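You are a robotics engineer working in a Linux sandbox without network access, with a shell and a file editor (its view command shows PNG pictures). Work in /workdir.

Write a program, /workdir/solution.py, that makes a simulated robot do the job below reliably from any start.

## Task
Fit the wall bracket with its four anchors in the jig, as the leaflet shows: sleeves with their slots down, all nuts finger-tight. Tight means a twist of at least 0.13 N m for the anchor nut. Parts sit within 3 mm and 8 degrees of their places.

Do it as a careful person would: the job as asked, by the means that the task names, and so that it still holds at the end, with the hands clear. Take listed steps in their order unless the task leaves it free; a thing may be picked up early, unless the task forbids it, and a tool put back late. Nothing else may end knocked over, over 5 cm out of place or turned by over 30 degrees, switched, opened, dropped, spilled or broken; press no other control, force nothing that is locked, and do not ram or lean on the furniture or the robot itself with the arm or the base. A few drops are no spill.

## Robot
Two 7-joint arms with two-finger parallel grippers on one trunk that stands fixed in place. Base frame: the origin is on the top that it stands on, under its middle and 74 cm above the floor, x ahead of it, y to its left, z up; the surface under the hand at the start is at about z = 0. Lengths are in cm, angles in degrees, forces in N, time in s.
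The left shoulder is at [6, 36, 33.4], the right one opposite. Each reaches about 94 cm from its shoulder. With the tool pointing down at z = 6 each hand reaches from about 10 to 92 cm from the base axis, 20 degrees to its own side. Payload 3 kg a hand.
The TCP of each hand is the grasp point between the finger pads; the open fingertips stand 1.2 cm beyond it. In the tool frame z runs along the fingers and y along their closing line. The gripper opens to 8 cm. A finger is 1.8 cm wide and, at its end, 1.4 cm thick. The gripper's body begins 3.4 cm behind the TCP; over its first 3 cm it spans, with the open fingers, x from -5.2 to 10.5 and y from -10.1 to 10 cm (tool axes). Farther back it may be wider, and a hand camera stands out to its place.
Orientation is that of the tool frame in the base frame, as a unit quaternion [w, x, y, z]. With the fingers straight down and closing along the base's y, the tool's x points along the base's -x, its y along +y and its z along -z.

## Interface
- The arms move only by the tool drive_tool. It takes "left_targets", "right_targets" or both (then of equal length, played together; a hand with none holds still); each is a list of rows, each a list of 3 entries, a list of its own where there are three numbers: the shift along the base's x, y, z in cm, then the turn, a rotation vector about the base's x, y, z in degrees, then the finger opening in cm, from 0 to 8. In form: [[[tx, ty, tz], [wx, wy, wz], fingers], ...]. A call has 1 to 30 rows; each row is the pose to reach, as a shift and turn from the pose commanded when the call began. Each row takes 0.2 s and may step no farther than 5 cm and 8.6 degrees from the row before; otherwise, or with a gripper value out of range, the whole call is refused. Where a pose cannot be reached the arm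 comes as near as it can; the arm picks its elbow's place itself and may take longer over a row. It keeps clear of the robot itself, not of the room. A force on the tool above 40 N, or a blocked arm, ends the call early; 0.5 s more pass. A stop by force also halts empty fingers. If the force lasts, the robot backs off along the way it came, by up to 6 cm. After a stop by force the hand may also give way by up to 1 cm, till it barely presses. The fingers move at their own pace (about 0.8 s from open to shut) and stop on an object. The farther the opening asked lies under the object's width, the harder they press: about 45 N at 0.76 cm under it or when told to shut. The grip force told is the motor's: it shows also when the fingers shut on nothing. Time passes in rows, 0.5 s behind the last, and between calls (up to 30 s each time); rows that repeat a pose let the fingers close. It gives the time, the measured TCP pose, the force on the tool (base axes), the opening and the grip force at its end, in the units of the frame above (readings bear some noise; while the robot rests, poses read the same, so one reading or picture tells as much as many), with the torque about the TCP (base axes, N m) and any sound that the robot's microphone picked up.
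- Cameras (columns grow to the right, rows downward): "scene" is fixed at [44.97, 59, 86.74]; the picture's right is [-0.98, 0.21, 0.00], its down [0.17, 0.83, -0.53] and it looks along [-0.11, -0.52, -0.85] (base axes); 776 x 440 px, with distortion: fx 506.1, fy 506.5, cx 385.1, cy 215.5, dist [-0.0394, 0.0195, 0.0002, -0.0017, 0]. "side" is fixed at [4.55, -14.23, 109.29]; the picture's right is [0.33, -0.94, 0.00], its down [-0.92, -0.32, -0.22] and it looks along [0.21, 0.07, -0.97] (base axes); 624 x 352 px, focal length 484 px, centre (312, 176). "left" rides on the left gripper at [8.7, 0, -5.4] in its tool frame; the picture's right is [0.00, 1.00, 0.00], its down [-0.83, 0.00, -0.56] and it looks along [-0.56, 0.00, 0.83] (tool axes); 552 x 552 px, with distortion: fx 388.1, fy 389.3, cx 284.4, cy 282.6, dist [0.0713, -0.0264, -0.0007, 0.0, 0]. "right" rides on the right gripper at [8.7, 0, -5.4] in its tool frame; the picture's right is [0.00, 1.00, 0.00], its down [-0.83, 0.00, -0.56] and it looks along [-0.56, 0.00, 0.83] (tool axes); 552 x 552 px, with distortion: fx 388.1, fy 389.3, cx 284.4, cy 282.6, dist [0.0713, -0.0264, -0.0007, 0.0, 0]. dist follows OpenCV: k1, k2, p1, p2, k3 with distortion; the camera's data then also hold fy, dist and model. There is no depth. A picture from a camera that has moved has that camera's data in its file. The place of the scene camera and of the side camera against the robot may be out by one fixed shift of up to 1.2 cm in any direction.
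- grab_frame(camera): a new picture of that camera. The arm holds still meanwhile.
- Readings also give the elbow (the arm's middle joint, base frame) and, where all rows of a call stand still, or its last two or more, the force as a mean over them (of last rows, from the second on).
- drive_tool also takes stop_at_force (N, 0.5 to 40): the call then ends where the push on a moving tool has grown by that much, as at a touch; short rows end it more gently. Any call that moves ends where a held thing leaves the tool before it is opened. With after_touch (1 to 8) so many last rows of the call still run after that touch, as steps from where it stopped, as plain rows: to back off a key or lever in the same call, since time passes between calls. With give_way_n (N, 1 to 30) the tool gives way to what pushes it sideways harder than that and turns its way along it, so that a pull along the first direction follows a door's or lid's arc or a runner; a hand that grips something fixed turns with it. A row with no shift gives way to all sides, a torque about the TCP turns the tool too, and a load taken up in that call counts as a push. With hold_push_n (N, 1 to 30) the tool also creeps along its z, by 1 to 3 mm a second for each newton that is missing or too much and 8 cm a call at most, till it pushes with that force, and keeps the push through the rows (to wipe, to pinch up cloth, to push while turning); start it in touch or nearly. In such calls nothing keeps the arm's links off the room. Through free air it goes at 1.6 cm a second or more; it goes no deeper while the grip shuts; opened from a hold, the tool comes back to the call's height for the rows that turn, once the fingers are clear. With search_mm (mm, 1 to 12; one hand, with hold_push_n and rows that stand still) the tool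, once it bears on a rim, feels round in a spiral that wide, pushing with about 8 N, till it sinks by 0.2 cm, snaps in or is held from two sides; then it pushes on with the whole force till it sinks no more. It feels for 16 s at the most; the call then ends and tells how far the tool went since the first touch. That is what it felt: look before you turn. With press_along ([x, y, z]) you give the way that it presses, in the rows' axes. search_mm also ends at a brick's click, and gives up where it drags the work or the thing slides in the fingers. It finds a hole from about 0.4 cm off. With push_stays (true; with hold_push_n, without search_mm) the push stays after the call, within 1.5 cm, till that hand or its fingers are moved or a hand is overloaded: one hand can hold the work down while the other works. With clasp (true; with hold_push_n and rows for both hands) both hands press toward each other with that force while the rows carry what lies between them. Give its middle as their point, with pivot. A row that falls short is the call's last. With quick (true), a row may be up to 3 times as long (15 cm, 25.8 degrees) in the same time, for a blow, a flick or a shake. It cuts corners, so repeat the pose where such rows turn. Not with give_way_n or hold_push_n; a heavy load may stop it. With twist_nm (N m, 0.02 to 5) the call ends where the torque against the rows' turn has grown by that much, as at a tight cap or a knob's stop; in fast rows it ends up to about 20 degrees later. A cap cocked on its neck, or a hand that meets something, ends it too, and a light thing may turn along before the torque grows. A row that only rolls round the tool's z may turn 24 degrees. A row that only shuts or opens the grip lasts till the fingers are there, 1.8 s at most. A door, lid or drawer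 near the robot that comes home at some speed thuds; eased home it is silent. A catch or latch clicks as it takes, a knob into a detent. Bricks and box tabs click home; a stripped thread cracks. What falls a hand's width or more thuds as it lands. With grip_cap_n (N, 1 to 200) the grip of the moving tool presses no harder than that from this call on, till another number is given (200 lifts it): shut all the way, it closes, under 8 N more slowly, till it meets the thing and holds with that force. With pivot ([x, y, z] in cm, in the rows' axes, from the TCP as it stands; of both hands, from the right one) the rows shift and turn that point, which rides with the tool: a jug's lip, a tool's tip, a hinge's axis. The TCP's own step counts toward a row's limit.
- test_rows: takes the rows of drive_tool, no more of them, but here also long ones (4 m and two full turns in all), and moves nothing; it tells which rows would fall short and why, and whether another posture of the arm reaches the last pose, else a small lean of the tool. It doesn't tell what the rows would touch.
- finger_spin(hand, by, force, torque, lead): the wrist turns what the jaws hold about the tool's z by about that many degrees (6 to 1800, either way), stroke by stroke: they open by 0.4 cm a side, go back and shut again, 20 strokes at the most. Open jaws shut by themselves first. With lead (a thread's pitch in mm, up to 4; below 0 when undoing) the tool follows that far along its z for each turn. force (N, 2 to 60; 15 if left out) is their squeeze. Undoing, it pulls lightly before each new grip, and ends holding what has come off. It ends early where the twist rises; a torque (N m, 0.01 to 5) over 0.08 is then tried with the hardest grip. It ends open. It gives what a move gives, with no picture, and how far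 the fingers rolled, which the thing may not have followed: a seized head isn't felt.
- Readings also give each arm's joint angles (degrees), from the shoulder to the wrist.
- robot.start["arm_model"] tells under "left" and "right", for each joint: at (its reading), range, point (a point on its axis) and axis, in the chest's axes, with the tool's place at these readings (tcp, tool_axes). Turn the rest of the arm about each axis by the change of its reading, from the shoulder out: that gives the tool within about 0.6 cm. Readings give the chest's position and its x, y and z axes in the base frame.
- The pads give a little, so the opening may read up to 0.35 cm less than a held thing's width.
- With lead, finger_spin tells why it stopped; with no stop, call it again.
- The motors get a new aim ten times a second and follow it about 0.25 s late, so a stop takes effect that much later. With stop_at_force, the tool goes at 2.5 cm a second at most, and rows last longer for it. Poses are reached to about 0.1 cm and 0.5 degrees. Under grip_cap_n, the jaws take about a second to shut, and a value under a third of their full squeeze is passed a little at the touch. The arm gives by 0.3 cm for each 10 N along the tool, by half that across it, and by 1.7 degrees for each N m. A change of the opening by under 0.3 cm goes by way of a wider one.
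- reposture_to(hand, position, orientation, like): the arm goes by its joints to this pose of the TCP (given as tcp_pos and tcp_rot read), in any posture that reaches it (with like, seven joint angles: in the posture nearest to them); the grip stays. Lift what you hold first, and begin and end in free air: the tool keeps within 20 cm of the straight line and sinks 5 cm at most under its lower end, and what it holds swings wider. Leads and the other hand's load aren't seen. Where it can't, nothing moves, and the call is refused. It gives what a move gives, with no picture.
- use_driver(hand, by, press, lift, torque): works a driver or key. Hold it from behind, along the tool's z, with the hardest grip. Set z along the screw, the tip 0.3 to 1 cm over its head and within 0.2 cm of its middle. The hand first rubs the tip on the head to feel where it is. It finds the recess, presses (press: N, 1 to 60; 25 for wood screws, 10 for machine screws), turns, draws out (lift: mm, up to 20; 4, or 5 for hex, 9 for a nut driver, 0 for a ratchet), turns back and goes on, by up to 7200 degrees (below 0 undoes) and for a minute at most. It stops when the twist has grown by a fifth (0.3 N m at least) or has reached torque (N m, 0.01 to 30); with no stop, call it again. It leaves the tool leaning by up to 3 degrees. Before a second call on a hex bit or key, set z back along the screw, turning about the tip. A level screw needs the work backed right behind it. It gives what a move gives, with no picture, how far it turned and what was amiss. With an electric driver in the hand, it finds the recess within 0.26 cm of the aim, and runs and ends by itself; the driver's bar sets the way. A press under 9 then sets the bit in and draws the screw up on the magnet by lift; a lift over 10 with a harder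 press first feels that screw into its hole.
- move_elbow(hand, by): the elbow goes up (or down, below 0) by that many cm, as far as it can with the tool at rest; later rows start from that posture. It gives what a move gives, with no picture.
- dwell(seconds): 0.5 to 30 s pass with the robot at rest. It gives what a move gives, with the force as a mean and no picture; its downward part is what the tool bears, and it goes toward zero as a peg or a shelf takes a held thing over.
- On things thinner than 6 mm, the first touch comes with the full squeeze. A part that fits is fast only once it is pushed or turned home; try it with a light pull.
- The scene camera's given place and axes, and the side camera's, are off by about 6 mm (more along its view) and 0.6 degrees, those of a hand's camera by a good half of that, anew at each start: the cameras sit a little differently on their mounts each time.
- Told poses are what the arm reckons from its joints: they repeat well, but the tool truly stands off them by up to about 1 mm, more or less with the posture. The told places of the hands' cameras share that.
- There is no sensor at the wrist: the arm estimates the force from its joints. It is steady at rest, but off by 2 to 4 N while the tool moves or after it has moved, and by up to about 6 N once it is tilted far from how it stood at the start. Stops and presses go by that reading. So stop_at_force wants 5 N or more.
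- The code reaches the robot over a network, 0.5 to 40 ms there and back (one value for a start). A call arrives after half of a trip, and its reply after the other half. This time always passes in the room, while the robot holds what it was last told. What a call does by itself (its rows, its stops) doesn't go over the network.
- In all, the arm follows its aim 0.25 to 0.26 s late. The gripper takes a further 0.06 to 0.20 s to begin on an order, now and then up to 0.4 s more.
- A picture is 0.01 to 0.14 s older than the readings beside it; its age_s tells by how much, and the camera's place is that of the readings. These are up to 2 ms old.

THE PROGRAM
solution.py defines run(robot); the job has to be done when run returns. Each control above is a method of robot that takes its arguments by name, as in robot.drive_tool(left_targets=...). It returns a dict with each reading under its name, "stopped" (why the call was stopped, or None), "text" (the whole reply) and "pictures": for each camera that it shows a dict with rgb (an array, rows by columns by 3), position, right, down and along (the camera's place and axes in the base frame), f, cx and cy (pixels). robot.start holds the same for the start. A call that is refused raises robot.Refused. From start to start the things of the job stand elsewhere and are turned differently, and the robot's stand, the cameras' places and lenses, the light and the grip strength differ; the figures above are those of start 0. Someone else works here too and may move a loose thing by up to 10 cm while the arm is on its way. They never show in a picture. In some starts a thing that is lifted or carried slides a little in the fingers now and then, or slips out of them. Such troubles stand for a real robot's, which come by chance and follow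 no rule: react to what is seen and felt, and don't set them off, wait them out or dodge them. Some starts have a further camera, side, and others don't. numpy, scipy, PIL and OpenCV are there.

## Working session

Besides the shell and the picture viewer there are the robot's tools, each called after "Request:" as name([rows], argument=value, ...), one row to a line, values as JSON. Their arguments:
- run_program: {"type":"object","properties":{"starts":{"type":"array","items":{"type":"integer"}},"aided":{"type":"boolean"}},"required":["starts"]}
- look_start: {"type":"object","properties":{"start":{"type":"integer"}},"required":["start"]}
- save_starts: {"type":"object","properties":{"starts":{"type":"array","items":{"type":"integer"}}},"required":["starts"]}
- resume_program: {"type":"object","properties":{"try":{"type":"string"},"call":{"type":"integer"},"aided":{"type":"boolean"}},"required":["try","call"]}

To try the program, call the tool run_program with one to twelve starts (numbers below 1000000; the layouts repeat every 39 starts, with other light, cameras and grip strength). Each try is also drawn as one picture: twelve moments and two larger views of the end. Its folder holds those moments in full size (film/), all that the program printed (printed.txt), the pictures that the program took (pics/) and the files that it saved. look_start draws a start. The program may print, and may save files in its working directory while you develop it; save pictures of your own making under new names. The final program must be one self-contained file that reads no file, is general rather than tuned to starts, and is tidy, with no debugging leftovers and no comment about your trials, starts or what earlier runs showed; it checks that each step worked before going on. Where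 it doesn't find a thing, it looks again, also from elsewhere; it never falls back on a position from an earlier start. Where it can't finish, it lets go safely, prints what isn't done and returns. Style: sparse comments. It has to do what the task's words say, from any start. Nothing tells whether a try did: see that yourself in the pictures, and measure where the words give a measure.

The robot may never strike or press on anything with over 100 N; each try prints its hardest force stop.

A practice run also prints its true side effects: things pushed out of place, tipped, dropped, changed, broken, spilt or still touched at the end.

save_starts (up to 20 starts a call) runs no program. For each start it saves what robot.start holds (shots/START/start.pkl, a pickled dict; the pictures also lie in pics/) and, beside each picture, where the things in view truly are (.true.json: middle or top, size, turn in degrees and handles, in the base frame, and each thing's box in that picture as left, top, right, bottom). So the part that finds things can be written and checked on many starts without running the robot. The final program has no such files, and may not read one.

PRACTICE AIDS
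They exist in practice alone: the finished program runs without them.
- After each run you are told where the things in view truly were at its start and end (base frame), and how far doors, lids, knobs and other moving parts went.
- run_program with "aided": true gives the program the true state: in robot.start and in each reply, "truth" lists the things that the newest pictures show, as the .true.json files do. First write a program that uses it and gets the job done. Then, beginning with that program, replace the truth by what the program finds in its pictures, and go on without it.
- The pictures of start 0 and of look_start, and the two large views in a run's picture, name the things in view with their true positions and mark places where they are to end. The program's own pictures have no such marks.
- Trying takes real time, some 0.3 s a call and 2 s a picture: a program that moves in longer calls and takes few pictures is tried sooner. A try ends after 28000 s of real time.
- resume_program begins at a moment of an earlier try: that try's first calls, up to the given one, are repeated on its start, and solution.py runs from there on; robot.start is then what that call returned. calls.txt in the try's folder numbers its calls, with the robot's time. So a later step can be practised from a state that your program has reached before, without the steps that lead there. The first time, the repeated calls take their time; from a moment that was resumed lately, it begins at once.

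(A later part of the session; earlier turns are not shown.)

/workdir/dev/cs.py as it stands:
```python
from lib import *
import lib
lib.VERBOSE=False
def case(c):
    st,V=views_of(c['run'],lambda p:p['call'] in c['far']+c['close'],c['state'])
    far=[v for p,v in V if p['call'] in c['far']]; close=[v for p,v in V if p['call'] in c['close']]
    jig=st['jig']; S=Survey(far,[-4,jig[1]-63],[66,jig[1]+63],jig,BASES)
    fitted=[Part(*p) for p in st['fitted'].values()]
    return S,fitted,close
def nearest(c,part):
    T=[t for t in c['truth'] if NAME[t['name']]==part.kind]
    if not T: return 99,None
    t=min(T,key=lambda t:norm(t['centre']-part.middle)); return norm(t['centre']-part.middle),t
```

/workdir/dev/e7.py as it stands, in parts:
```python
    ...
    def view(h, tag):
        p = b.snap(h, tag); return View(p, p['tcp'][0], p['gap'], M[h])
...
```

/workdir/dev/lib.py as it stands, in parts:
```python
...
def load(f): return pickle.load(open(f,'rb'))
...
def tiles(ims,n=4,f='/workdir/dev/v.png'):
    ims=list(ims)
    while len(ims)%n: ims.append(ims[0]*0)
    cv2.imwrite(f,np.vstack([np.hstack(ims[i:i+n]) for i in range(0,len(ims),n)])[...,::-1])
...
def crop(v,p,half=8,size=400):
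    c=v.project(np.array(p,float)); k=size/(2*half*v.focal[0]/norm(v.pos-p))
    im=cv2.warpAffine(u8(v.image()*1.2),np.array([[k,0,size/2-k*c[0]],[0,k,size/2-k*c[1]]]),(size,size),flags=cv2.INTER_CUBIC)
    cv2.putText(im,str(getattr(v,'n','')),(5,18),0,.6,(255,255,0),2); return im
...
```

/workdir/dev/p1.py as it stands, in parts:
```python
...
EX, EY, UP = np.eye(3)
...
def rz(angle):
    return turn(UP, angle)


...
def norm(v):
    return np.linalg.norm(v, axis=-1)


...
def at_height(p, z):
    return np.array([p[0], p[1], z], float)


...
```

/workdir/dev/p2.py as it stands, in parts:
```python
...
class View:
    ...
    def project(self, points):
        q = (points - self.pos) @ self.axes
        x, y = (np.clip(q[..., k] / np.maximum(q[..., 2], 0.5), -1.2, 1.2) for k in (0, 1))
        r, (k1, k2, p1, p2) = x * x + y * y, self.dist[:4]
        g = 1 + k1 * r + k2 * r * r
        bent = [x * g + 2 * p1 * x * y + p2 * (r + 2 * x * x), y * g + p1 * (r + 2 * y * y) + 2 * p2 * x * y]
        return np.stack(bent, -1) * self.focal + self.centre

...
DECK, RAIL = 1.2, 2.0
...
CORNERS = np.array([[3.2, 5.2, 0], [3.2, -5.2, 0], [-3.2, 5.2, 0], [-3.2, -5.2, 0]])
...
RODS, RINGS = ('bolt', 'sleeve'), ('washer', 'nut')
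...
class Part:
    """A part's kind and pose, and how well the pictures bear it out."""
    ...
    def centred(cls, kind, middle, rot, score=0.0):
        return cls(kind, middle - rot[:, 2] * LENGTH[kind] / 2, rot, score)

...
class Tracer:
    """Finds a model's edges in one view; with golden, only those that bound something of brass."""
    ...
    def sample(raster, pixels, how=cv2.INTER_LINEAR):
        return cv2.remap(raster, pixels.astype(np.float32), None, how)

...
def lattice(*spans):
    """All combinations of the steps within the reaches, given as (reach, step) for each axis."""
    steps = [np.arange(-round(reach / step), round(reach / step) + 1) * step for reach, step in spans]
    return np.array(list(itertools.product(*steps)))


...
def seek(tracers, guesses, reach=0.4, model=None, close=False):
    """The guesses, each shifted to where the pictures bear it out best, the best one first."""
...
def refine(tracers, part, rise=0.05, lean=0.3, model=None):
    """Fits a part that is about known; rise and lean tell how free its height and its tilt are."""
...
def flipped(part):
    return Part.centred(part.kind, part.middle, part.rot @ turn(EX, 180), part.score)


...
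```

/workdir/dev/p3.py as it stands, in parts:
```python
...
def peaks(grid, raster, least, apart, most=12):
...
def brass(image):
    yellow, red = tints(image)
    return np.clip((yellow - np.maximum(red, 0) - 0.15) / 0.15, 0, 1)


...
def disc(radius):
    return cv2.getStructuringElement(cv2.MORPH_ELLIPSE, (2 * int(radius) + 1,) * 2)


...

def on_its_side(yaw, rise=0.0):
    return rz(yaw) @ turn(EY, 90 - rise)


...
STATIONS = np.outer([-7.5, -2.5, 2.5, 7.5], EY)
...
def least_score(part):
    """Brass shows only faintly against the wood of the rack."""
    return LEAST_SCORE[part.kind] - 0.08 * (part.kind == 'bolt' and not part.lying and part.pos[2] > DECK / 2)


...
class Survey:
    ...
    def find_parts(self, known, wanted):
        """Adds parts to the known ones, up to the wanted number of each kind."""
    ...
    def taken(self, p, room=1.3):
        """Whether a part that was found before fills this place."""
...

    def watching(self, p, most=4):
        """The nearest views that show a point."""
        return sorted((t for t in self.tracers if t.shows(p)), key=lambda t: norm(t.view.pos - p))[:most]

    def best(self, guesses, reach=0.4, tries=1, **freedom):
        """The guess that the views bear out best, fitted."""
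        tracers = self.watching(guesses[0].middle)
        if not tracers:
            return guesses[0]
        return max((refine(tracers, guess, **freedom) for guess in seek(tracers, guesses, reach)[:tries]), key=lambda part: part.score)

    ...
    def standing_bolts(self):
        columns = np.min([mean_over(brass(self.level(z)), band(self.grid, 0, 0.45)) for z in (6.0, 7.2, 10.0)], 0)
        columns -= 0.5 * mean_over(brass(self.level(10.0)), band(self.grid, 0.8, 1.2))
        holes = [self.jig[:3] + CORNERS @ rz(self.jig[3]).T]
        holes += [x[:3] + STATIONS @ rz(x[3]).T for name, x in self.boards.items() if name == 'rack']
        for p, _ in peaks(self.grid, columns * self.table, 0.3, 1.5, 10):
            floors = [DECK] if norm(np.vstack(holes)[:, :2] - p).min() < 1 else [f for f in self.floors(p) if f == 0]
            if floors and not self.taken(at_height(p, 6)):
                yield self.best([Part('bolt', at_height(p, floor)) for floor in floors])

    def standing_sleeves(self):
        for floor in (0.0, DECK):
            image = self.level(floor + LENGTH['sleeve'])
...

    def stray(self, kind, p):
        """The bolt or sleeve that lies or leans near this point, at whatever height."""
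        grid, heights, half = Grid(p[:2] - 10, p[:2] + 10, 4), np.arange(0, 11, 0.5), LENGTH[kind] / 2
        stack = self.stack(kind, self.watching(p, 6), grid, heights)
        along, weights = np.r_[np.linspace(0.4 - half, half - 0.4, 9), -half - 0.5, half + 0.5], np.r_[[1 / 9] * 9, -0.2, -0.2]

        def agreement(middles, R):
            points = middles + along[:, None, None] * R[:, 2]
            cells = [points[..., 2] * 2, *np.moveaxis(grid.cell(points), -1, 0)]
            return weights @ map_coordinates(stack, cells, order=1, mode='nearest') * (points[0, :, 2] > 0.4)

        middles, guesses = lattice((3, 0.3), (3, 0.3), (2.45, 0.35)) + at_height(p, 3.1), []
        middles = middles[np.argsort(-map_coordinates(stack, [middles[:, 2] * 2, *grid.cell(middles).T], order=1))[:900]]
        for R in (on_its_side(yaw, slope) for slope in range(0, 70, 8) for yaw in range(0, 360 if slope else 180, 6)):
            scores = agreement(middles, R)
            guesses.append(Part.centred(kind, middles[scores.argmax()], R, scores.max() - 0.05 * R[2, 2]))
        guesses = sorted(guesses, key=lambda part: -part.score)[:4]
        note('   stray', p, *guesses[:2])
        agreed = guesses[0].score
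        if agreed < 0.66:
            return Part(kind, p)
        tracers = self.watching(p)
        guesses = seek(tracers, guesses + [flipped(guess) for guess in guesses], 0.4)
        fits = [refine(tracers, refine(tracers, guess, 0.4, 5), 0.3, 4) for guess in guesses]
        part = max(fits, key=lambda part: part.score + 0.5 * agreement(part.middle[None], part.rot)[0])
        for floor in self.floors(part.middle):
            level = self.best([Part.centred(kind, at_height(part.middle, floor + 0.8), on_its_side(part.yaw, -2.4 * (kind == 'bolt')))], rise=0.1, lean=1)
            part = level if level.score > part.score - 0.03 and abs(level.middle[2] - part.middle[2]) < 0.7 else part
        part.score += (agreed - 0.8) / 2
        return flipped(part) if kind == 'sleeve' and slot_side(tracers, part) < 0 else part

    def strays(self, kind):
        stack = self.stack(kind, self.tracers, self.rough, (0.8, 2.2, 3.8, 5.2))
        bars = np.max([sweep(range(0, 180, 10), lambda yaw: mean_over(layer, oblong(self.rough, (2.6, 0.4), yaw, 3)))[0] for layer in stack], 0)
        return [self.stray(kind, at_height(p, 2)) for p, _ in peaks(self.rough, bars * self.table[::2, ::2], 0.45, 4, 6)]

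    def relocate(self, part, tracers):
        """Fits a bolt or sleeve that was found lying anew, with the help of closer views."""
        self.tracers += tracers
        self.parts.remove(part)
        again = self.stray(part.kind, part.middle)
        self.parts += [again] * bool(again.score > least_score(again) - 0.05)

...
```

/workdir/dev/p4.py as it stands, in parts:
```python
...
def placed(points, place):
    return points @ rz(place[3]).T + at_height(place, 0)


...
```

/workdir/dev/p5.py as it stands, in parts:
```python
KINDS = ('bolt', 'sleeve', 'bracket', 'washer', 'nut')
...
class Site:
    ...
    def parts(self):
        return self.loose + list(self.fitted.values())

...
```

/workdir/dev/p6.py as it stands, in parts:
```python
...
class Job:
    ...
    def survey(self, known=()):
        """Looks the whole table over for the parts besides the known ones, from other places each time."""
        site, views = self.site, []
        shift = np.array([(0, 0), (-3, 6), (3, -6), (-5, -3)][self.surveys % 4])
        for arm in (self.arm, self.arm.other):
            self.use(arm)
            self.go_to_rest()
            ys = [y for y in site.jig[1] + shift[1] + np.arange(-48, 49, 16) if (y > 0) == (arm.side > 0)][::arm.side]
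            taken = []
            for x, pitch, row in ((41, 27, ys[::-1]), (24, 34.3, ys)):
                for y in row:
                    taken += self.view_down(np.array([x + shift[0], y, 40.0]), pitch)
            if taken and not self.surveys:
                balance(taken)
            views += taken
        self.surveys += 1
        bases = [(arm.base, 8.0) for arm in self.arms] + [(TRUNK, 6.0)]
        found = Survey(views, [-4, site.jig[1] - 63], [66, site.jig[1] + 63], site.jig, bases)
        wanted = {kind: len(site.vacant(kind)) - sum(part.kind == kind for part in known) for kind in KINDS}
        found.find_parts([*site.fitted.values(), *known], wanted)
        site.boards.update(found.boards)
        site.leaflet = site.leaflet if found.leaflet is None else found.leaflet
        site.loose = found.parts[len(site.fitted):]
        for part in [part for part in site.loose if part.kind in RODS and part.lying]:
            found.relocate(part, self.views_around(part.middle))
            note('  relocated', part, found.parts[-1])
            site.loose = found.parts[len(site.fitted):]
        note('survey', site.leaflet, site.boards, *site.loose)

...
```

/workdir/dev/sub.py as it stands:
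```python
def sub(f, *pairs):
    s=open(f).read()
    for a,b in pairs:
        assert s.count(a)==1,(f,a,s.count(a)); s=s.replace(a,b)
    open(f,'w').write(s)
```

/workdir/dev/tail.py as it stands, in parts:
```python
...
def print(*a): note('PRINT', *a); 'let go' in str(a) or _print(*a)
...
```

```bash
cd /workdir/dev; python3 - <<'E'
from sub import sub
sub('p3.py',('''        holes = [self.jig[:3] + CORNERS @ rz(self.jig[3]).T]
        holes += [x[:3] + STATIONS @ rz(x[3]).T for name, x in self.boards.items() if name == 'rack']
        for p, _ in peaks(self.grid, columns * self.table, 0.3, 1.5, 10):
            floors = [DECK] if norm(np.vstack(holes)[:, :2] - p).min() < 1 else [f for f in self.floors(p) if f == 0]
            if floors and not self.taken(at_height(p, 6)):
                yield self.best([Part('bolt', at_height(p, floor)) for floor in floors])
''','''        for p, _ in peaks(self.grid, columns * self.table, 0.3, 1.5, 10):
            floors = [DECK] if any(norm(hole[:2] - p) < 1 for hole in self.rack_holes()) else self.floors(p)
            if not self.taken(at_height(p, 6)):
                part = self.best([Part('bolt', at_height(p, floor)) for floor in floors])
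                part.score -= 2 * max(0.85 - brass_share(self.watching(part.middle, 6), part), 0)
                yield part
'''),('''    def watching(self, p, most=4):''','''    def rack_holes(self):
        return placed(STATIONS, self.boards['rack']) if 'rack' in self.boards else ()

    def watching(self, p, most=4):'''),
('''def on_its_side(yaw, rise=0.0):''','''def brass_share(tracers, bolt):
    """How much of a bolt's shank shows as brass in the views."""
    shares = []
    for tracer in tracers:
        pixels = tracer.view.project(bolt.pos + np.outer(np.linspace(2.6, 9.1, 14), bolt.axis))[None]
        seen = tracer.sample(tracer.free, pixels, cv2.INTER_NEAREST) > 0
        shares += list(tracer.sample(cv2.dilate(brass(tracer.smooth), disc(1)), pixels)[seen])
    return np.mean(shares) if shares else 0.0


def on_its_side(yaw, rise=0.0):'''),
('''lattice((3, 0.3), (3, 0.3), (2.45, 0.35)) + at_height(p, 3.1), []''','''lattice((3, 0.3), (3, 0.3), (2.8, 0.35)) + at_height(p, 3.45), []'''),
('''for slope in range(0, 70, 8) for yaw''','''for slope in range(0, 81, 8) for yaw'''),
('''        return [self.stray(kind, at_height(p, 2)) for p, _ in peaks(self.rough, bars * self.table[::2, ::2], 0.45, 4, 6)]
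''','''        places = [at_height(p, 2) for p, _ in peaks(self.rough, bars * self.table[::2, ::2], 0.45, 4, 6)]
        places += [hole + 4 * UP for hole in self.rack_holes() if kind == 'bolt' and not self.taken(hole + 4 * UP)]
        return [self.stray(kind, p) for p in places]
'''))
sub('p6.py',("if part.kind in RODS and part.lying]:\n            found.relocate","if part.kind in RODS and part.tilt > 6]:\n            found.relocate"))
E
grep -n "def placed" -A3 p?.py
cat > t_all.py <<'E'
from cs import *
C=load(sys.argv[1]); ims=[]
for i in map(int,sys.argv[2:]):
    c=C[i]; t0=time.time(); S,fitted,close=case(c)
    w={k:(1 if k=='bracket' else 4)-sum(p.kind==k for p in fitted) for k in KINDS}
    if not os.environ.get('RINGS'): w['nut']=w['washer']=0
    S.find_parts(fitted,w); far={}
    for part in [p for p in S.parts[len(fitted):] if p.kind in RODS and p.tilt>6]:
        mine=[Tracer(v) for v in close if norm(v.tcp[:2]-part.middle[:2])<8]
        if mine:
            S.relocate(part,mine); far[S.parts[-1]]=part
    o=[]
    def err(p):
        d,t=nearest(c,p); return d,(p.tilt-t['tilt'] if t else 0)
    for p in S.parts[len(fitted):]:
        d,dt=err(p)
        if p in far or d>.35 and d<90 or abs(dt)>4 and p.kind not in RINGS: o.append('%s%s d%.2f dt%.0f'%('!! ' if d>.45 or abs(dt)>6 else '',p,d,dt)+(' (far d%.2f dt%.0f s%.2f)'%(*err(far[p]),far[p].score) if p in far else ''))
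    print(i,c['run'][-3:],'%.0fs'%(time.time()-t0),{k:n for k,n in w.items() if n} or '',*o,flush=True)
E
(python3 t_all.py all24.pkl 2 3 4 5 7 12 13 14 15 16 17 18 32 40 41 42 52 56 57 58 > a.txt & python3 t_all.py all24.pkl 68 82 87 92 93 96 98 99 100 101 102 103 104 105 106 107 108 109 110 > b.txt; wait); cat a.txt b.txt | cut -c1-330
```

```text
p4.py:12:def placed(points, place):
p4.py-13-    return points @ rz(place[3]).T + at_height(place, 0)
p4.py-14-
p4.py-15-
2 431 11s  <bolt [21.47 10.07  2.53] y142 t75 s0.52> d0.14 dt5 (far d0.09 dt1 s0.59)
3 431 14s  <bolt [31.41 -2.17  2.01] y-89 t93 s0.68> d0.11 dt1 (far d0.15 dt1 s0.69) !! <bolt [21.46 10.03  2.48] y-37 t96 s0.51> d0.16 dt26 (far d0.13 dt1 s0.65)
4 431 15s  <bolt [21.48 10.07  2.41] y143 t75 s0.52> d0.15 dt5 (far d0.19 dt1 s0.64) <bolt [39.67  0.45  1.68] y11 t98 s0.51> d0.18 dt-4 (far d0.04 dt-1 s0.59)
5 431 15s  <bolt [18.34 -1.44  0.82] y-30 t92 s0.59> d0.29 dt0 (far d0.21 dt-0 s0.64) <bolt [21.59 10.11  2.42] y139 t72 s0.56> d0.09 dt2 (far d0.18 dt1 s0.63)
7 431 4s 
12 432 9s  <bolt [23.36 34.07  5.93] y-16 t22 s0.55> d0.31 dt4 (far d0.39 dt5 s0.45)
13 432 11s  <bolt [23.32 34.18  5.85] y-17 t23 s0.50> d0.40 dt5 <bolt [32.   21.49  2.12] y-73 t92 s0.60> d0.15 dt0 (far d0.17 dt0 s0.66)
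14 432 10s  <bolt [23.33 34.08  5.94] y-15 t23 s0.50> d0.32 dt5
15 432 10s  !! <bolt [23.45 33.95  5.06] y-26 t24 s0.39> d0.85 dt6
16 432 11s  <bolt [23.34 33.97  5.97] y-11 t22 s0.55> d0.28 dt4 (far d0.29 dt5 s0.47)
17 432 13s {'sleeve': 1} <bolt [31.48 43.32  0.89] y-82 t93 s0.60> d0.09 dt1 (far d0.14 dt0 s0.61)
18 432 16s {'sleeve': 1} <bolt [32.18 -9.89  0.92] y150 t93 s0.63> d0.16 dt1 (far d0.13 dt-1 s0.63)
32 444 15s  <bolt [31.69  6.03  1.62] y-70 t102 s0.69> d0.22 dt1 (far d0.13 dt0 s0.67)
40 445 13s  !! <bolt [30.14 31.12  0.86] y48 t92 s0.57> d0.55 dt7 (far d0.39 dt5 s0.57)
41 445 15s  <bolt [29.69 31.39  0.97] y52 t93 s0.59> d0.17 dt1 (far d0.09 dt-0 s0.61)
42 445 5s 
52 448 5s 
56 449 9s  <sleeve [41.59 22.28  0.83] y11 t90 s0.69> d0.09 dt0 (far d0.15 dt-0 s0.69)
57 449 8s  <sleeve [48.44 46.15  0.99] y91 t90 s0.70> d0.39 dt-0 (far d0.28 dt-0 s0.56)
58 449 17s  <bolt [23.49 11.41  1.54] y-130 t100 s0.68> d0.18 dt-1 (far d0.23 dt-1 s0.66) <sleeve [48.41 46.15  0.89] y91 t90 s0.70> d0.33 dt0 (far d0.41 dt0 s0.62)
68 458 8s  <sleeve [32.23 16.7   2.1 ] y72 t90 s0.73> d0.40 dt0 (far d0.25 dt-0 s0.70)
82 459 7s  <sleeve [37.94  0.51  0.9 ] y-48 t90 s0.70> d0.33 dt0 (far d0.10 dt0 s0.63)
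87 461 9s  <sleeve [44.86 40.47  0.89] y27 t90 s0.67> d0.29 dt-0 (far d0.19 dt-0 s0.55)
92 461 7s  <sleeve [35.01 46.02  0.84] y1 t90 s0.63> d0.12 dt0 (far d0.23 dt-0 s0.64)
93 461 7s  !! <sleeve [30.73  8.69  2.16] y74 t90 s0.67> d0.46 dt-0 (far d0.96 dt-0 s0.53)
96 462 8s  <sleeve [38.77 14.35  0.84] y-2 t90 s0.69> d0.07 dt-0 (far d0.17 dt0 s0.68)
98 462 12s  <sleeve [38.79 14.35  0.82] y-1 t90 s0.65> d0.05 dt0 (far d0.20 dt0 s0.66)
99 462 16s  <bolt [15.62 16.16  5.72] y146 t36 s0.58> d0.29 dt4 <sleeve [38.77 14.38  0.88] y-1 t90 s0.69> d0.12 dt-0 (far d0.18 dt-0 s0.73)
100 462 19s  <bolt [9.73 6.8  2.24] y168 t113 s0.62> d0.26 dt-3 (far d0.14 dt-0 s0.70) !! <bolt [15.65 16.17  5.96] y147 t36 s0.59> d0.46 dt4 (far d0.12 dt0 s0.64) <sleeve [38.78 14.37  0.81] y-2 t90 s0.66> d0.07 dt-0 (far d0.21 dt0 s0.67)
101 462 15s  !! <bolt [9.96 6.75 2.15] y167 t104 s0.50> d0.44 dt-12 (far d0.16 dt-0 s0.69) <sleeve [38.68 14.23  1.  ] y1 t94 s0.70> d0.25 dt4 (far d0.27 dt-0 s0.70)
102 462 13s  !! <bolt [10.03  6.85  2.04] y168 t109 s0.50> d0.57 dt-7 <sleeve [38.78 14.12  0.81] y-3 t90 s0.66> d0.18 dt-0 (far d0.18 dt0 s0.66)
103 462 20s  <sleeve [38.72 14.36  1.12] y-1 t93 s0.71> d0.33 dt3 (far d0.25 dt0 s0.71)
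104 462 21s  !! <bolt [9.44 6.93 2.85] y167 t107 s0.57> d0.46 dt-9 (far d0.16 dt0 s0.69) <sleeve [38.76 14.19  0.87] y-4 t90 s0.67> d0.14 dt-0 (far d0.20 dt0 s0.66)
105 466 8s  <sleeve [39.66 38.85  0.85] y100 t90 s0.74> d0.37 dt0 (far d0.44 dt-0 s0.70)
106 466 18s  <bolt [19.43  8.03  0.97] y145 t93 s0.63> d0.18 dt1 (far d0.14 dt-1 s0.59) <sleeve [39.61 38.84  0.91] y99 t90 s0.77> d0.33 dt0 (far d0.04 dt0 s0.62)
107 466 16s  <sleeve [39.66 38.86  0.86] y100 t90 s0.76> d0.37 dt-0 (far d0.14 dt-1 s0.67)
108 466 20s  <bolt [ 41.12 -19.21   0.89] y-108 t93 s0.59> d0.09 dt1 (far d0.24 dt1 s0.53) <sleeve [39.68 38.85  0.84] y100 t90 s0.77> d0.38 dt0 (far d0.38 dt0 s0.74)
109 466 17s  <bolt [30.44 15.92  0.88] y28 t92 s0.56> d0.15 dt0 (far d0.15 dt0 s0.60) <sleeve [39.68 38.86  0.84] y100 t90 s0.75> d0.39 dt0 (far d0.30 dt0 s0.69)
110 466 17s  <bolt [31.25 16.04  0.94] y24 t92 s0.59> d0.26 dt0 (far d0.11 dt0 s0.64) <sleeve [39.64 38.84  0.92] y99 t90 s0.78> d0.36 dt0 (far d0.05 dt-0 s0.64)
```

```bash
cd /workdir/dev; python3 - <<'E'
from sub import sub
sub('p3.py',('''    def stray(self, kind, p):
''','''    def stray(self, kind, p, earlier=()):
'''),('''        tracers = self.watching(p)
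        guesses = seek(tracers, guesses + [flipped(guess) for guess in guesses], 0.4)
''','''        tracers = self.watching(p, 7)
        guesses = seek(tracers, guesses + [flipped(guess) for guess in guesses], 0.4) + list(earlier)
'''),('again = self.stray(part.kind, part.middle)','again = self.stray(part.kind, part.middle, [part])'))
E
sed -i 's/^    print(i,c\[.run.\]\[-3:\]/    if w["nut"]==0 and sum(p.kind=="bolt" for p in S.parts)<4: o.append("MISSING")\n&/' t_all.py
(python3 t_all.py all24.pkl 2 3 4 5 12 13 14 15 16 17 18 32 40 41 57 58 > a.txt & python3 t_all.py all24.pkl 68 93 98 99 100 101 102 103 104 106 107 108 109 110 > b.txt; wait); cat a.txt b.txt | cut -c1-330
```

```text
2 431 11s  <bolt [21.62 10.08  2.46] y140 t70 s0.57> d0.05 dt0 (far d0.09 dt1 s0.59)
3 431 19s  <bolt [31.41 -2.17  2.02] y-89 t93 s0.68> d0.11 dt1 (far d0.15 dt1 s0.69) <bolt [21.63 10.08  2.49] y140 t71 s0.57> d0.04 dt1 (far d0.16 dt2 s0.58)
4 431 17s  <bolt [21.6  10.06  2.38] y139 t70 s0.61> d0.12 dt0 (far d0.15 dt1 s0.64) <bolt [39.69  0.54  1.46] y13 t101 s0.64> d0.06 dt-1 (far d0.04 dt-1 s0.59)
5 431 19s  <bolt [18.25 -1.63  0.87] y-32 t93 s0.65> d0.11 dt1 (far d0.21 dt-0 s0.64) <bolt [21.57 10.1   2.53] y139 t71 s0.57> d0.04 dt1 (far d0.15 dt1 s0.63)
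12 432 12s  <bolt [23.34 34.02  5.9 ] y-14 t22 s0.50> d0.30 dt4 (far d0.39 dt5 s0.40)
13 432 15s  <bolt [23.32 34.18  5.85] y-17 t23 s0.50> d0.40 dt5 <bolt [31.99 21.46  2.11] y-73 t93 s0.60> d0.13 dt1 (far d0.17 dt0 s0.66)
14 432 11s  <bolt [23.34 34.09  5.94] y-15 t23 s0.48> d0.32 dt5
15 432 10s  !! <bolt [23.45 33.95  5.06] y-26 t24 s0.39> d0.85 dt6
16 432 17s  <bolt [23.34 33.98  6.01] y-12 t22 s0.50> d0.30 dt4 (far d0.25 dt5 s0.43)
17 432 15s {'sleeve': 1} <bolt [31.48 43.32  0.89] y-82 t93 s0.60> d0.09 dt1 (far d0.14 dt0 s0.61)
18 432 17s {'sleeve': 1} <bolt [32.19 -9.89  0.92] y150 t93 s0.63> d0.16 dt1 (far d0.13 dt-1 s0.63)
32 444 17s  <bolt [31.72  6.02  1.34] y-70 t101 s0.67> d0.07 dt-0 (far d0.23 dt-1 s0.64)
40 445 12s  !! <bolt [30.14 31.12  0.86] y48 t92 s0.57> d0.54 dt7 (far d0.39 dt5 s0.57)
41 445 18s  <bolt [29.69 31.4   0.96] y53 t93 s0.59> d0.16 dt1 (far d0.09 dt-0 s0.61)
57 449 10s  <sleeve [48.44 46.15  0.99] y91 t90 s0.70> d0.39 dt-0 (far d0.28 dt-0 s0.56)
58 449 15s  <bolt [23.51 11.45  1.3 ] y-130 t100 s0.65> d0.18 dt-1 (far d0.23 dt-1 s0.66) <sleeve [48.42 46.15  0.89] y91 t90 s0.70> d0.33 dt0 (far d0.41 dt0 s0.62)
68 458 9s  <sleeve [32.23 16.7   2.1 ] y72 t90 s0.73> d0.40 dt0 (far d0.25 dt-0 s0.70)
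93 461 9s  !! <sleeve [30.73  8.69  2.15] y74 t90 s0.67> d0.46 dt-0 (far d0.54 dt0 s0.58)
98 462 16s  <sleeve [38.8  14.34  0.82] y-1 t90 s0.65> d0.05 dt0 (far d0.21 dt0 s0.65)
99 462 22s  <bolt [15.62 16.16  5.72] y146 t36 s0.58> d0.29 dt4 <sleeve [38.77 14.39  0.89] y-1 t90 s0.71> d0.13 dt-0 (far d0.18 dt-0 s0.73)
100 462 23s  <bolt [9.77 6.82 2.53] y167 t116 s0.69> d0.08 dt-0 (far d0.14 dt-0 s0.70) <bolt [15.46 16.33  5.59] y149 t32 s0.64> d0.07 dt0 (far d0.12 dt0 s0.64) <sleeve [38.78 14.4   0.83] y-1 t90 s0.66> d0.11 dt-0 (far d0.21 dt0 s0.67)
101 462 17s  <bolt [9.75 6.83 2.34] y167 t116 s0.68> d0.17 dt-0 (far d0.16 dt-0 s0.69) <sleeve [38.71 14.42  0.86] y-3 t90 s0.64> d0.16 dt0 (far d0.27 dt-0 s0.70)
102 462 16s  !! <bolt [10.03  6.85  2.04] y168 t109 s0.50> d0.57 dt-7 <sleeve [38.78 14.11  0.8 ] y-3 t90 s0.66> d0.19 dt-0 (far d0.14 dt0 s0.65)
103 462 17s  <sleeve [38.75 14.35  0.87] y-1 t90 s0.68> d0.10 dt-0 (far d0.25 dt0 s0.71)
104 462 21s  <bolt [9.8  6.83 2.45] y168 t116 s0.69> d0.12 dt0 (far d0.16 dt0 s0.69) <sleeve [38.77 14.41  0.86] y-1 t90 s0.67> d0.13 dt0 (far d0.20 dt0 s0.66)
106 466 18s  <bolt [19.42  8.03  0.98] y145 t93 s0.63> d0.18 dt1 (far d0.13 dt-1 s0.59) <sleeve [39.61 38.84  0.92] y99 t90 s0.78> d0.33 dt0 (far d0.04 dt0 s0.62)
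107 466 17s  <sleeve [39.62 38.85  0.91] y99 t90 s0.79> d0.34 dt0 (far d0.14 dt-1 s0.67)
108 466 20s  <bolt [ 41.12 -19.21   0.89] y-108 t93 s0.59> d0.09 dt1 (far d0.24 dt1 s0.53) <sleeve [39.68 38.86  0.84] y100 t90 s0.77> d0.38 dt0 (far d0.38 dt0 s0.74)
109 466 19s  <bolt [30.51 15.79  0.88] y26 t92 s0.61> d0.08 dt0 (far d0.15 dt0 s0.60) <sleeve [39.62 38.85  0.89] y99 t91 s0.77> d0.34 dt1 (far d0.30 dt0 s0.69)
110 466 16s  <bolt [31.16 16.21  0.89] y26 t93 s0.62> d0.11 dt1 (far d0.11 dt0 s0.64) <sleeve [39.68 38.85  0.86] y100 t90 s0.76> d0.39 dt-0 (far d0.05 dt-0 s0.64)
```

```bash
cd /workdir/dev; cat > t_one.py <<'E'
from cs import *
C=load(sys.argv[1]); ims=[]
for i in map(int,sys.argv[2:]):
    c=C[i]; lib.VERBOSE=False; S,fitted,close=case(c)
    w={k:(1 if k=='bracket' else 4)-sum(p.kind==k for p in fitted) for k in KINDS}
    w['nut']=w['washer']=0; print('case',i,w,len(fitted),[(t['centre'],t['tilt']) for t in c['truth'] if 'bolt' in t['name']])
    S.parts=list(fitted); S.parts+=[p for p in S.standing_bolts() if p.score>least_score(p)]; lib.VERBOSE=True
    print(S.strays('bolt'))
    for t in c['truth']:
        if t['tilt']>5 and 'bolt' in t['name']: ims+= ([crop(tr.view,t['centre'],8,260) for tr in S.watching(np.array(t['centre']),6)]+[np.zeros((260,260,3),np.uint8)]*6)[:6]
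tiles(ims,6)
E
python3 t_one.py all24.pkl 98 103 15 40 | cut -c1-330
```

```text
case 98 {'bolt': 3, 'sleeve': 4, 'bracket': 1, 'washer': 0, 'nut': 0} 1 [([15.4, 16.3, 5.6], 32), ([15.9, 10.3, 5.9], 0), ([14.6, 5.5, 5.9], 0), ([35.1, -6.8, 5.9], 0)]
   stray [16.33 16.01  2.  ] <bolt [15.73 16.31  5.9 ] y156 t34 s0.95> <bolt [15.73 16.61  5.9 ] y150 t34 s0.92>
   stray [ 29.67 -42.66   2.  ] <bolt [ 28.47 -43.56   2.05] y96 t90 s0.48> <bolt [ 29.97 -43.56   2.05] y90 t90 s0.47>
   stray [13.43  0.67  4.  ] <bolt [16.13  1.57  2.05] y78 t90 s0.34> <bolt [16.43  1.57  2.75] y72 t82 s0.33>
   stray [17.23 15.18  4.  ] <bolt [15.73 16.38  5.9 ] y150 t34 s0.96> <bolt [15.73 16.38  5.9 ] y156 t34 s0.95>
[<bolt [15.5  16.39  5.59] y149 t32 s0.61>, <bolt [ 29.67 -42.66   6.7 ] y0 t0 s0.00>, <bolt [13.43  0.67  8.7 ] y0 t0 s0.00>, <bolt [15.5  16.39  5.59] y149 t32 s0.62>]
case 103 {'bolt': 1, 'sleeve': 4, 'bracket': 1, 'washer': 0, 'nut': 0} 3 [([28.9, -6.8, 5.9], 0), ([35.2, -17.2, 5.9], 0), ([9.7, 6.8, 2.5], 116), ([35.1, -6.8, 5.9], 0)]
   stray [12.    6.34  2.  ] <bolt [9.9  6.94 2.05] y-12 t74 s0.95> <bolt [9.9  6.94 2.4 ] y-12 t66 s0.92>
   stray [ 29.   -40.33   2.  ] <bolt [ 29.   -39.43   4.5 ] y-12 t18 s0.64> <bolt [ 29.9  -39.43   4.85] y114 t10 s0.62>
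   stray [ 29.   -31.33   2.  ] <bolt [ 29.   -33.43   2.05] y108 t90 s0.49> <bolt [ 29.   -33.43   1.35] y108 t82 s0.47>
   stray [13.47  0.68  4.  ] <bolt [14.67  3.68  4.5 ] y-48 t74 s0.36> <bolt [14.37  3.68  6.25] y-66 t58 s0.35>
   stray [14.73  5.52  4.  ] <bolt [11.73  6.42  3.8 ] y-18 t42 s0.72> <bolt [11.73  6.72  3.1 ] y0 t66 s0.69>
   stray [15.98 10.36  4.  ] <bolt [13.28  7.36  6.25] y114 t26 s0.53> <bolt [13.28  7.36  6.25] y42 t26 s0.51>
   stray [17.24 15.19  4.  ] <bolt [16.64 13.09  4.5 ] y72 t26 s0.14> <bolt [16.64 13.09  4.85] y66 t26 s0.14>
[<bolt [9.82 6.88 2.35] y167 t116 s0.69>, <bolt [ 29.   -40.33   6.7 ] y0 t0 s0.00>, <bolt [ 29.   -31.33   6.7 ] y0 t0 s0.00>, <bolt [13.47  0.68  8.7 ] y0 t0 s0.00>, <bolt [11.43  6.47  3.53] y163 t136 s0.27>, <bolt [15.98 10.36  8.7 ] y0 t0 s0.00>, <bolt [17.24 15.19  8.7 ] y0 t0 s0.00>]
case 15 {'bolt': 2, 'sleeve': 4, 'bracket': 1, 'washer': 0, 'nut': 0} 2 [([20.0, 49.1, 5.9], 0), ([35.2, 12.8, 5.9], 0), ([35.2, 23.2, 5.9], 0), ([23.6, 33.9, 5.9], 18)]
   stray [23.33 34.71  2.  ] <bolt [23.33 34.11  6.25] y-6 t26 s0.75> <bolt [23.33 34.11  6.25] y-12 t26 s0.74>
   stray [17.33 -5.63  2.  ] <bolt [17.93 -7.43  4.85] y96 t10 s0.58> <bolt [17.93 -8.33  4.5 ] y-96 t18 s0.58>
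   stray [22.18 34.32  4.  ] <bolt [23.38 34.02  5.55] y-6 t26 s0.84> <bolt [23.08 34.32  5.55] y0 t26 s0.84>
   stray [21.46 39.27  4.  ] <bolt [24.16 36.27  2.75] y-132 t58 s0.43> <bolt [23.86 36.57  2.4 ] y-120 t66 s0.43>
   stray [20.74 44.22  4.  ] <bolt [20.44 46.02  4.5 ] y90 t26 s0.14> <bolt [20.74 41.52  4.5 ] y96 t90 s0.14>
[<bolt [23.82 33.85  6.42] y-19 t26 s0.30>, <bolt [17.33 -5.63  6.7 ] y0 t0 s0.00>, <bolt [23.45 33.95  5.06] y-26 t24 s0.39>, <bolt [21.46 39.27  8.7 ] y0 t0 s0.00>, <bolt [20.74 44.22  8.7 ] y0 t0 s0.00>]
case 40 {'bolt': 2, 'sleeve': 4, 'bracket': 1, 'washer': 0, 'nut': 0} 2 [([19.3, 47.8, 5.9], 0), ([30.1, 31.2, 1.4], 85), ([35.2, 12.8, 5.9], 0), ([35.1, 23.2, 5.9], 0)]
   stray [29.33 30.32  2.  ] <bolt [30.23 31.22  1.7 ] y48 t90 s1.00> <bolt [30.23 31.22  1.7 ] y-132 t82 s0.98>
   stray [17.33  5.32  2.  ] <bolt [17.33  2.62  6.25] y78 t34 s0.61> <bolt [17.33  5.02  4.5 ] y-102 t26 s0.58>
   stray [23.74 33.47  4.  ] <bolt [26.74 31.67  2.05] y102 t82 s0.33> <bolt [26.74 31.67  2.05] y108 t82 s0.32>
   stray [22.26 38.25  4.  ] <bolt [25.26 36.15  2.05] y108 t90 s0.22> <bolt [25.26 36.15  2.05] y-72 t82 s0.21>
   stray [20.78 43.02  4.  ] <bolt [23.78 41.52  2.05] y102 t90 s0.17> <bolt [23.48 41.52  1.35] y-78 t82 s0.16>
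[<bolt [30.33 31.02  1.66] y52 t90 s0.57>, <bolt [17.33  5.32  6.7 ] y0 t0 s0.00>, <bolt [23.74 33.47  8.7 ] y0 t0 s0.00>, <bolt [22.26 38.25  8.7 ] y0 t0 s0.00>, <bolt [20.78 43.02  8.7 ] y0 t0 s0.00>]
```

View /workdir/dev/v.png

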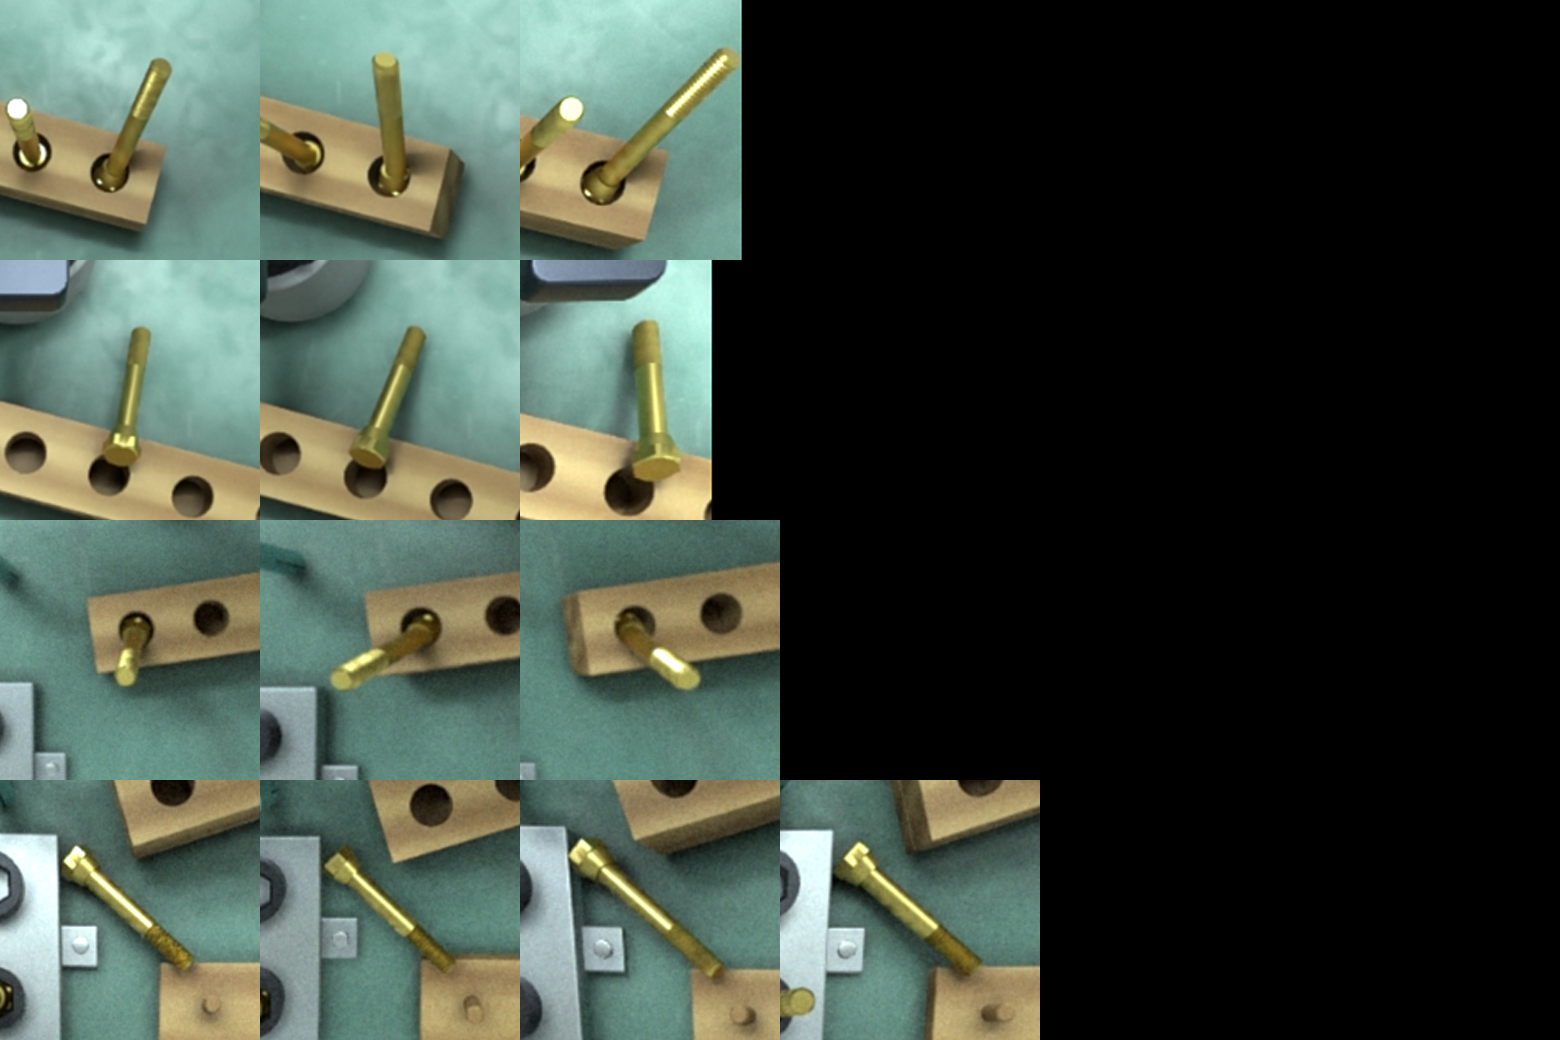

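```bash
cd /workdir/dev; python3 - <<'E'
from sub import sub
sub('p3.py',('''        for floor in self.floors(part.middle):
            level = self.best([Part.centred(kind, at_height(part.middle, floor + 0.8), on_its_side(part.yaw, -2.4 * (kind == 'bolt')))], rise=0.1, lean=1)
            part = level if level.score > part.score - 0.03 and abs(level.middle[2] - part.middle[2]) < 0.7 else part
''','''        floors = {self.floors(place)[-1] for place in (part.pos, part.middle, part.top)}
        if len(floors) == 1:
            level = Part.centred(kind, at_height(part.middle, min(floors) + 0.8), on_its_side(part.yaw, -2.4 * (kind == 'bolt')))
            level = refine(tracers, seek(tracers, [level])[0], 0.1, 1)
            part = level if level.score > part.score - 0.03 and abs(level.middle[2] - part.middle[2]) < 0.7 else part
'''))
E
(python3 t_all.py all24.pkl 2 5 12 13 17 18 32 40 41 57 > a.txt & python3 t_all.py all24.pkl 68 82 87 92 93 99 106 108 109 > b.txt; wait); cat a.txt b.txt | cut -c1-300; grep -n "DROP\|LANDED\|PRINT\|^pick\|style\|  seen" ../runs/024_start448/log.txt | head -36 | cut -c1-180
```

```text
2 431 9s  <bolt [21.62 10.08  2.46] y140 t70 s0.57> d0.05 dt0 (far d0.09 dt1 s0.59)
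5 431 16s  <bolt [18.24 -1.61  0.67] y-33 t92 s0.63> d0.16 dt-0 (far d0.21 dt-0 s0.64) <bolt [21.57 10.1   2.53] y139 t71 s0.57> d0.04 dt1 (far d0.15 dt1 s0.63)
12 432 10s  <bolt [23.34 34.02  5.9 ] y-14 t22 s0.50> d0.30 dt4 (far d0.39 dt5 s0.40)
13 432 14s  <bolt [23.32 34.18  5.85] y-17 t23 s0.50> d0.40 dt5 <bolt [32.02 21.52  1.89] y-73 t92 s0.62> d0.16 dt0 (far d0.25 dt0 s0.67)
17 432 18s {'sleeve': 1} <bolt [31.48 43.36  0.72] y-82 t92 s0.60> d0.10 dt0 (far d0.18 dt0 s0.63)
18 432 18s {'sleeve': 1} <bolt [32.22 -9.89  0.78] y151 t91 s0.61> d0.11 dt-1 (far d0.12 dt-0 s0.62)
32 444 16s  <bolt [31.72  6.02  1.34] y-70 t101 s0.67> d0.07 dt-0 (far d0.23 dt-1 s0.64)
40 445 15s  <bolt [30.16 31.21  1.31] y49 t85 s0.60> d0.11 dt0 (far d0.39 dt5 s0.57)
41 445 15s  <bolt [29.66 31.36  0.75] y53 t92 s0.59> d0.07 dt-0 (far d0.11 dt0 s0.61)
57 449 6s  <sleeve [48.49 46.15  0.95] y89 t90 s0.62> d0.43 dt-0 (far d0.28 dt-0 s0.56)
68 458 8s  <sleeve [32.25 16.84  2.08] y72 t90 s0.66> d0.36 dt0 (far d0.23 dt-0 s0.68)
82 459 7s  <sleeve [37.93  0.49  0.77] y-48 t92 s0.63> d0.30 dt2 (far d0.23 dt3 s0.58)
87 461 8s  <sleeve [44.79 40.58  1.17] y29 t92 s0.60> d0.40 dt2 (far d0.55 dt3 s0.55)
92 461 6s  <sleeve [35.03 46.02  0.81] y1 t90 s0.60> d0.13 dt0 (far d0.25 dt-0 s0.61)
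93 461 7s  <sleeve [30.55  8.72  2.06] y79 t91 s0.57> d0.25 dt1 (far d0.61 dt1 s0.55)
99 462 21s  <bolt [15.62 16.16  5.72] y146 t36 s0.58> d0.29 dt4 <sleeve [38.78 14.45  0.84] y-1 t90 s0.72> d0.16 dt-0 (far d0.19 dt-0 s0.73)
106 466 18s  <bolt [19.46  8.02  0.75] y145 t91 s0.61> d0.08 dt-1 (far d0.11 dt-1 s0.61) <sleeve [39.62 38.86  0.98] y98 t89 s0.68> d0.37 dt-1 (far d0.41 dt3 s0.62)
108 466 16s  <bolt [ 41.12 -19.22   0.93] y-108 t94 s0.56> d0.14 dt2 (far d0.24 dt1 s0.53) <sleeve [39.67 38.86  0.89] y100 t90 s0.75> d0.39 dt-0 (far d0.38 dt-1 s0.74)
109 466 19s  <bolt [30.5  15.79  0.66] y26 t92 s0.59> d0.14 dt0 (far d0.20 dt-0 s0.60) <sleeve [39.63 38.85  0.93] y99 t90 s0.74> d0.36 dt0 (far d0.32 dt1 s0.70)
76:  style Style(cost=0.0, pitch=0, yaws=0, width=1.57, slack=1.4, shift=0, lift=0, back=0, down=0, skew=0, pinch=False)
77:pick left <sleeve [32.3  -6.71  4.2 ] y-0 t0 s0.74> yaw -120 pitch 0 cost 0.18 [ 58.41   5.57  -0.   136.55   0.    37.89 -61.6 ]
83:  seen <sleeve [32.2  -6.79  4.21] y-0 t0 s0.78> [-0.1  -0.07  0.01]
87:  seen <sleeve [32.2  -6.77  4.21] y-1 t0 s0.78> [-0.09 -0.06  0.  ]
105:  style Style(cost=0.0, pitch=0, yaws=0, width=1.86, slack=1.4, shift=0, lift=0, back=0, down=0, skew=0, pinch=False)
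106:pick left <nut [ 32.92 -14.79   1.68] y28 t0 s0.72> yaw -32 pitch 0 cost 2.45 [ 62.1   20.11  -0.   122.04  -0.    37.85  30.41]
113:  seen <nut [ 32.85 -14.85   1.68] y28 t0 s0.67> [-0.07 -0.06 -0.  ]
117:  seen <nut [ 32.89 -14.81   1.67] y28 t0 s0.68> [-0.03 -0.02 -0.01]
120:PRINT Trying again: the fingers met something on the way to a nut
157:  style Style(cost=1.2, pitch=-20, yaws=0, width=1.86, slack=1.4, shift=0, lift=0, back=0, down=0, skew=0, pinch=False)
158:pick left <nut [ 15.78 -24.89   0.43] y17 t0 s0.79> yaw -133 pitch -20 cost 2.21 [ 70.19  23.29   9.49 120.3   27.68  27.63 -78.21]
166:  seen <nut [ 15.64 -24.93   0.43] y19 t0 s0.75> [-0.14 -0.05  0.  ]
169:  seen <nut [ 15.65 -24.94   0.45] y18 t0 s0.69> [-0.13 -0.05  0.02]
186:  style Style(cost=0.0, pitch=0, yaws=0, width=1.86, slack=1.4, shift=0, lift=0, back=0, down=0, skew=0, pinch=False)
187:pick left <nut [ 32.95 -14.81   1.7 ] y29 t0 s0.69> yaw -211 pitch 0 cost 2.83 [  62.08   20.19   -0.    121.96   -0.     37.86 -148.91]
194:  seen <nut [ 32.73 -14.81   1.7 ] y28 t0 s0.75> [-0.22  0.    0.  ]
198:  seen <nut [ 32.74 -14.86   1.68] y27 t0 s0.69> [-0.21 -0.05 -0.03]
201:PRINT Trying again: the fingers met something on the way to a nut
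238:  style Style(cost=0.0, pitch=0, yaws=0, width=1.86, slack=1.4, shift=0, lift=0, back=0, down=0, skew=0, pinch=False)
239:pick right <nut [ 32.94 -14.83   1.64] y29 t0 s0.73> yaw -211 pitch 0 cost 2.69 [  38.15  -12.3     0.    166.57   -0.     25.73 -110.64]
245:  seen <nut [ 32.72 -14.89   1.64] y28 t0 s0.77> [-0.22 -0.06 -0.  ]
249:  seen <nut [ 32.74 -14.88   1.6 ] y29 t0 s0.72> [-0.2  -0.05 -0.04]
252:PRINT Trying again: the fingers met something on the way to a nut
289:  style Style(cost=0.0, pitch=0, yaws=0, width=1.86, slack=1.4, shift=0, lift=0, back=0, down=0, skew=0, pinch=False)
290:pick right <nut [ 32.92 -14.79   1.65] y29 t0 s0.63> yaw -31 pitch 0 cost 3.54 [ 38.23 -12.25   0.   166.55  -0.    25.7   69.38]
299:  seen <nut [ 32.88 -14.83   1.65] y28 t0 s0.65> [-0.04 -0.05 -0.  ]
303:  seen <nut [ 32.87 -14.83   1.61] y29 t0 s0.64> [-0.05 -0.04 -0.04]
306:PRINT Trying again: the fingers met something on the way to a nut
343:  style Style(cost=1.2, pitch=0, yaws=0, width=1.86, slack=0.7, shift=0, lift=0, back=0, down=0, skew=0, pinch=False)
344:pick left <nut [ 32.91 -14.76   1.71] y29 t0 s0.72> yaw -61 pitch 0 cost 4.06 [ 62.1   20.09  -0.   122.11  -0.    37.8    1.19]
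350:  seen <nut [ 32.84 -14.88   1.7 ] y28 t0 s0.69> [-0.07 -0.12 -0.  ]
354:  seen <nut [ 32.84 -14.87   1.68] y28 t0 s0.69> [-0.07 -0.11 -0.02]
372:  style Style(cost=0.0, pitch=0, yaws=0, width=1.12, slack=1.4, shift=0, lift=0, back=0, down=0, skew=0, pinch=False)
373:pick right <bolt [19.72 20.9   5.83] y0 t0 s0.65> yaw -252 pitch 0 cost 0.59 [ 76.46  14.27  -0.   118.1   -0.    47.63 -31.55]
383:  seen <bolt [19.65 20.86  5.83] y0 t0 s0.51> [-0.07 -0.04  0.  ]
387:  seen <bolt [19.63 20.76  5.8 ] y0 t0 s0.55> [-0.09 -0.14 -0.02]
```

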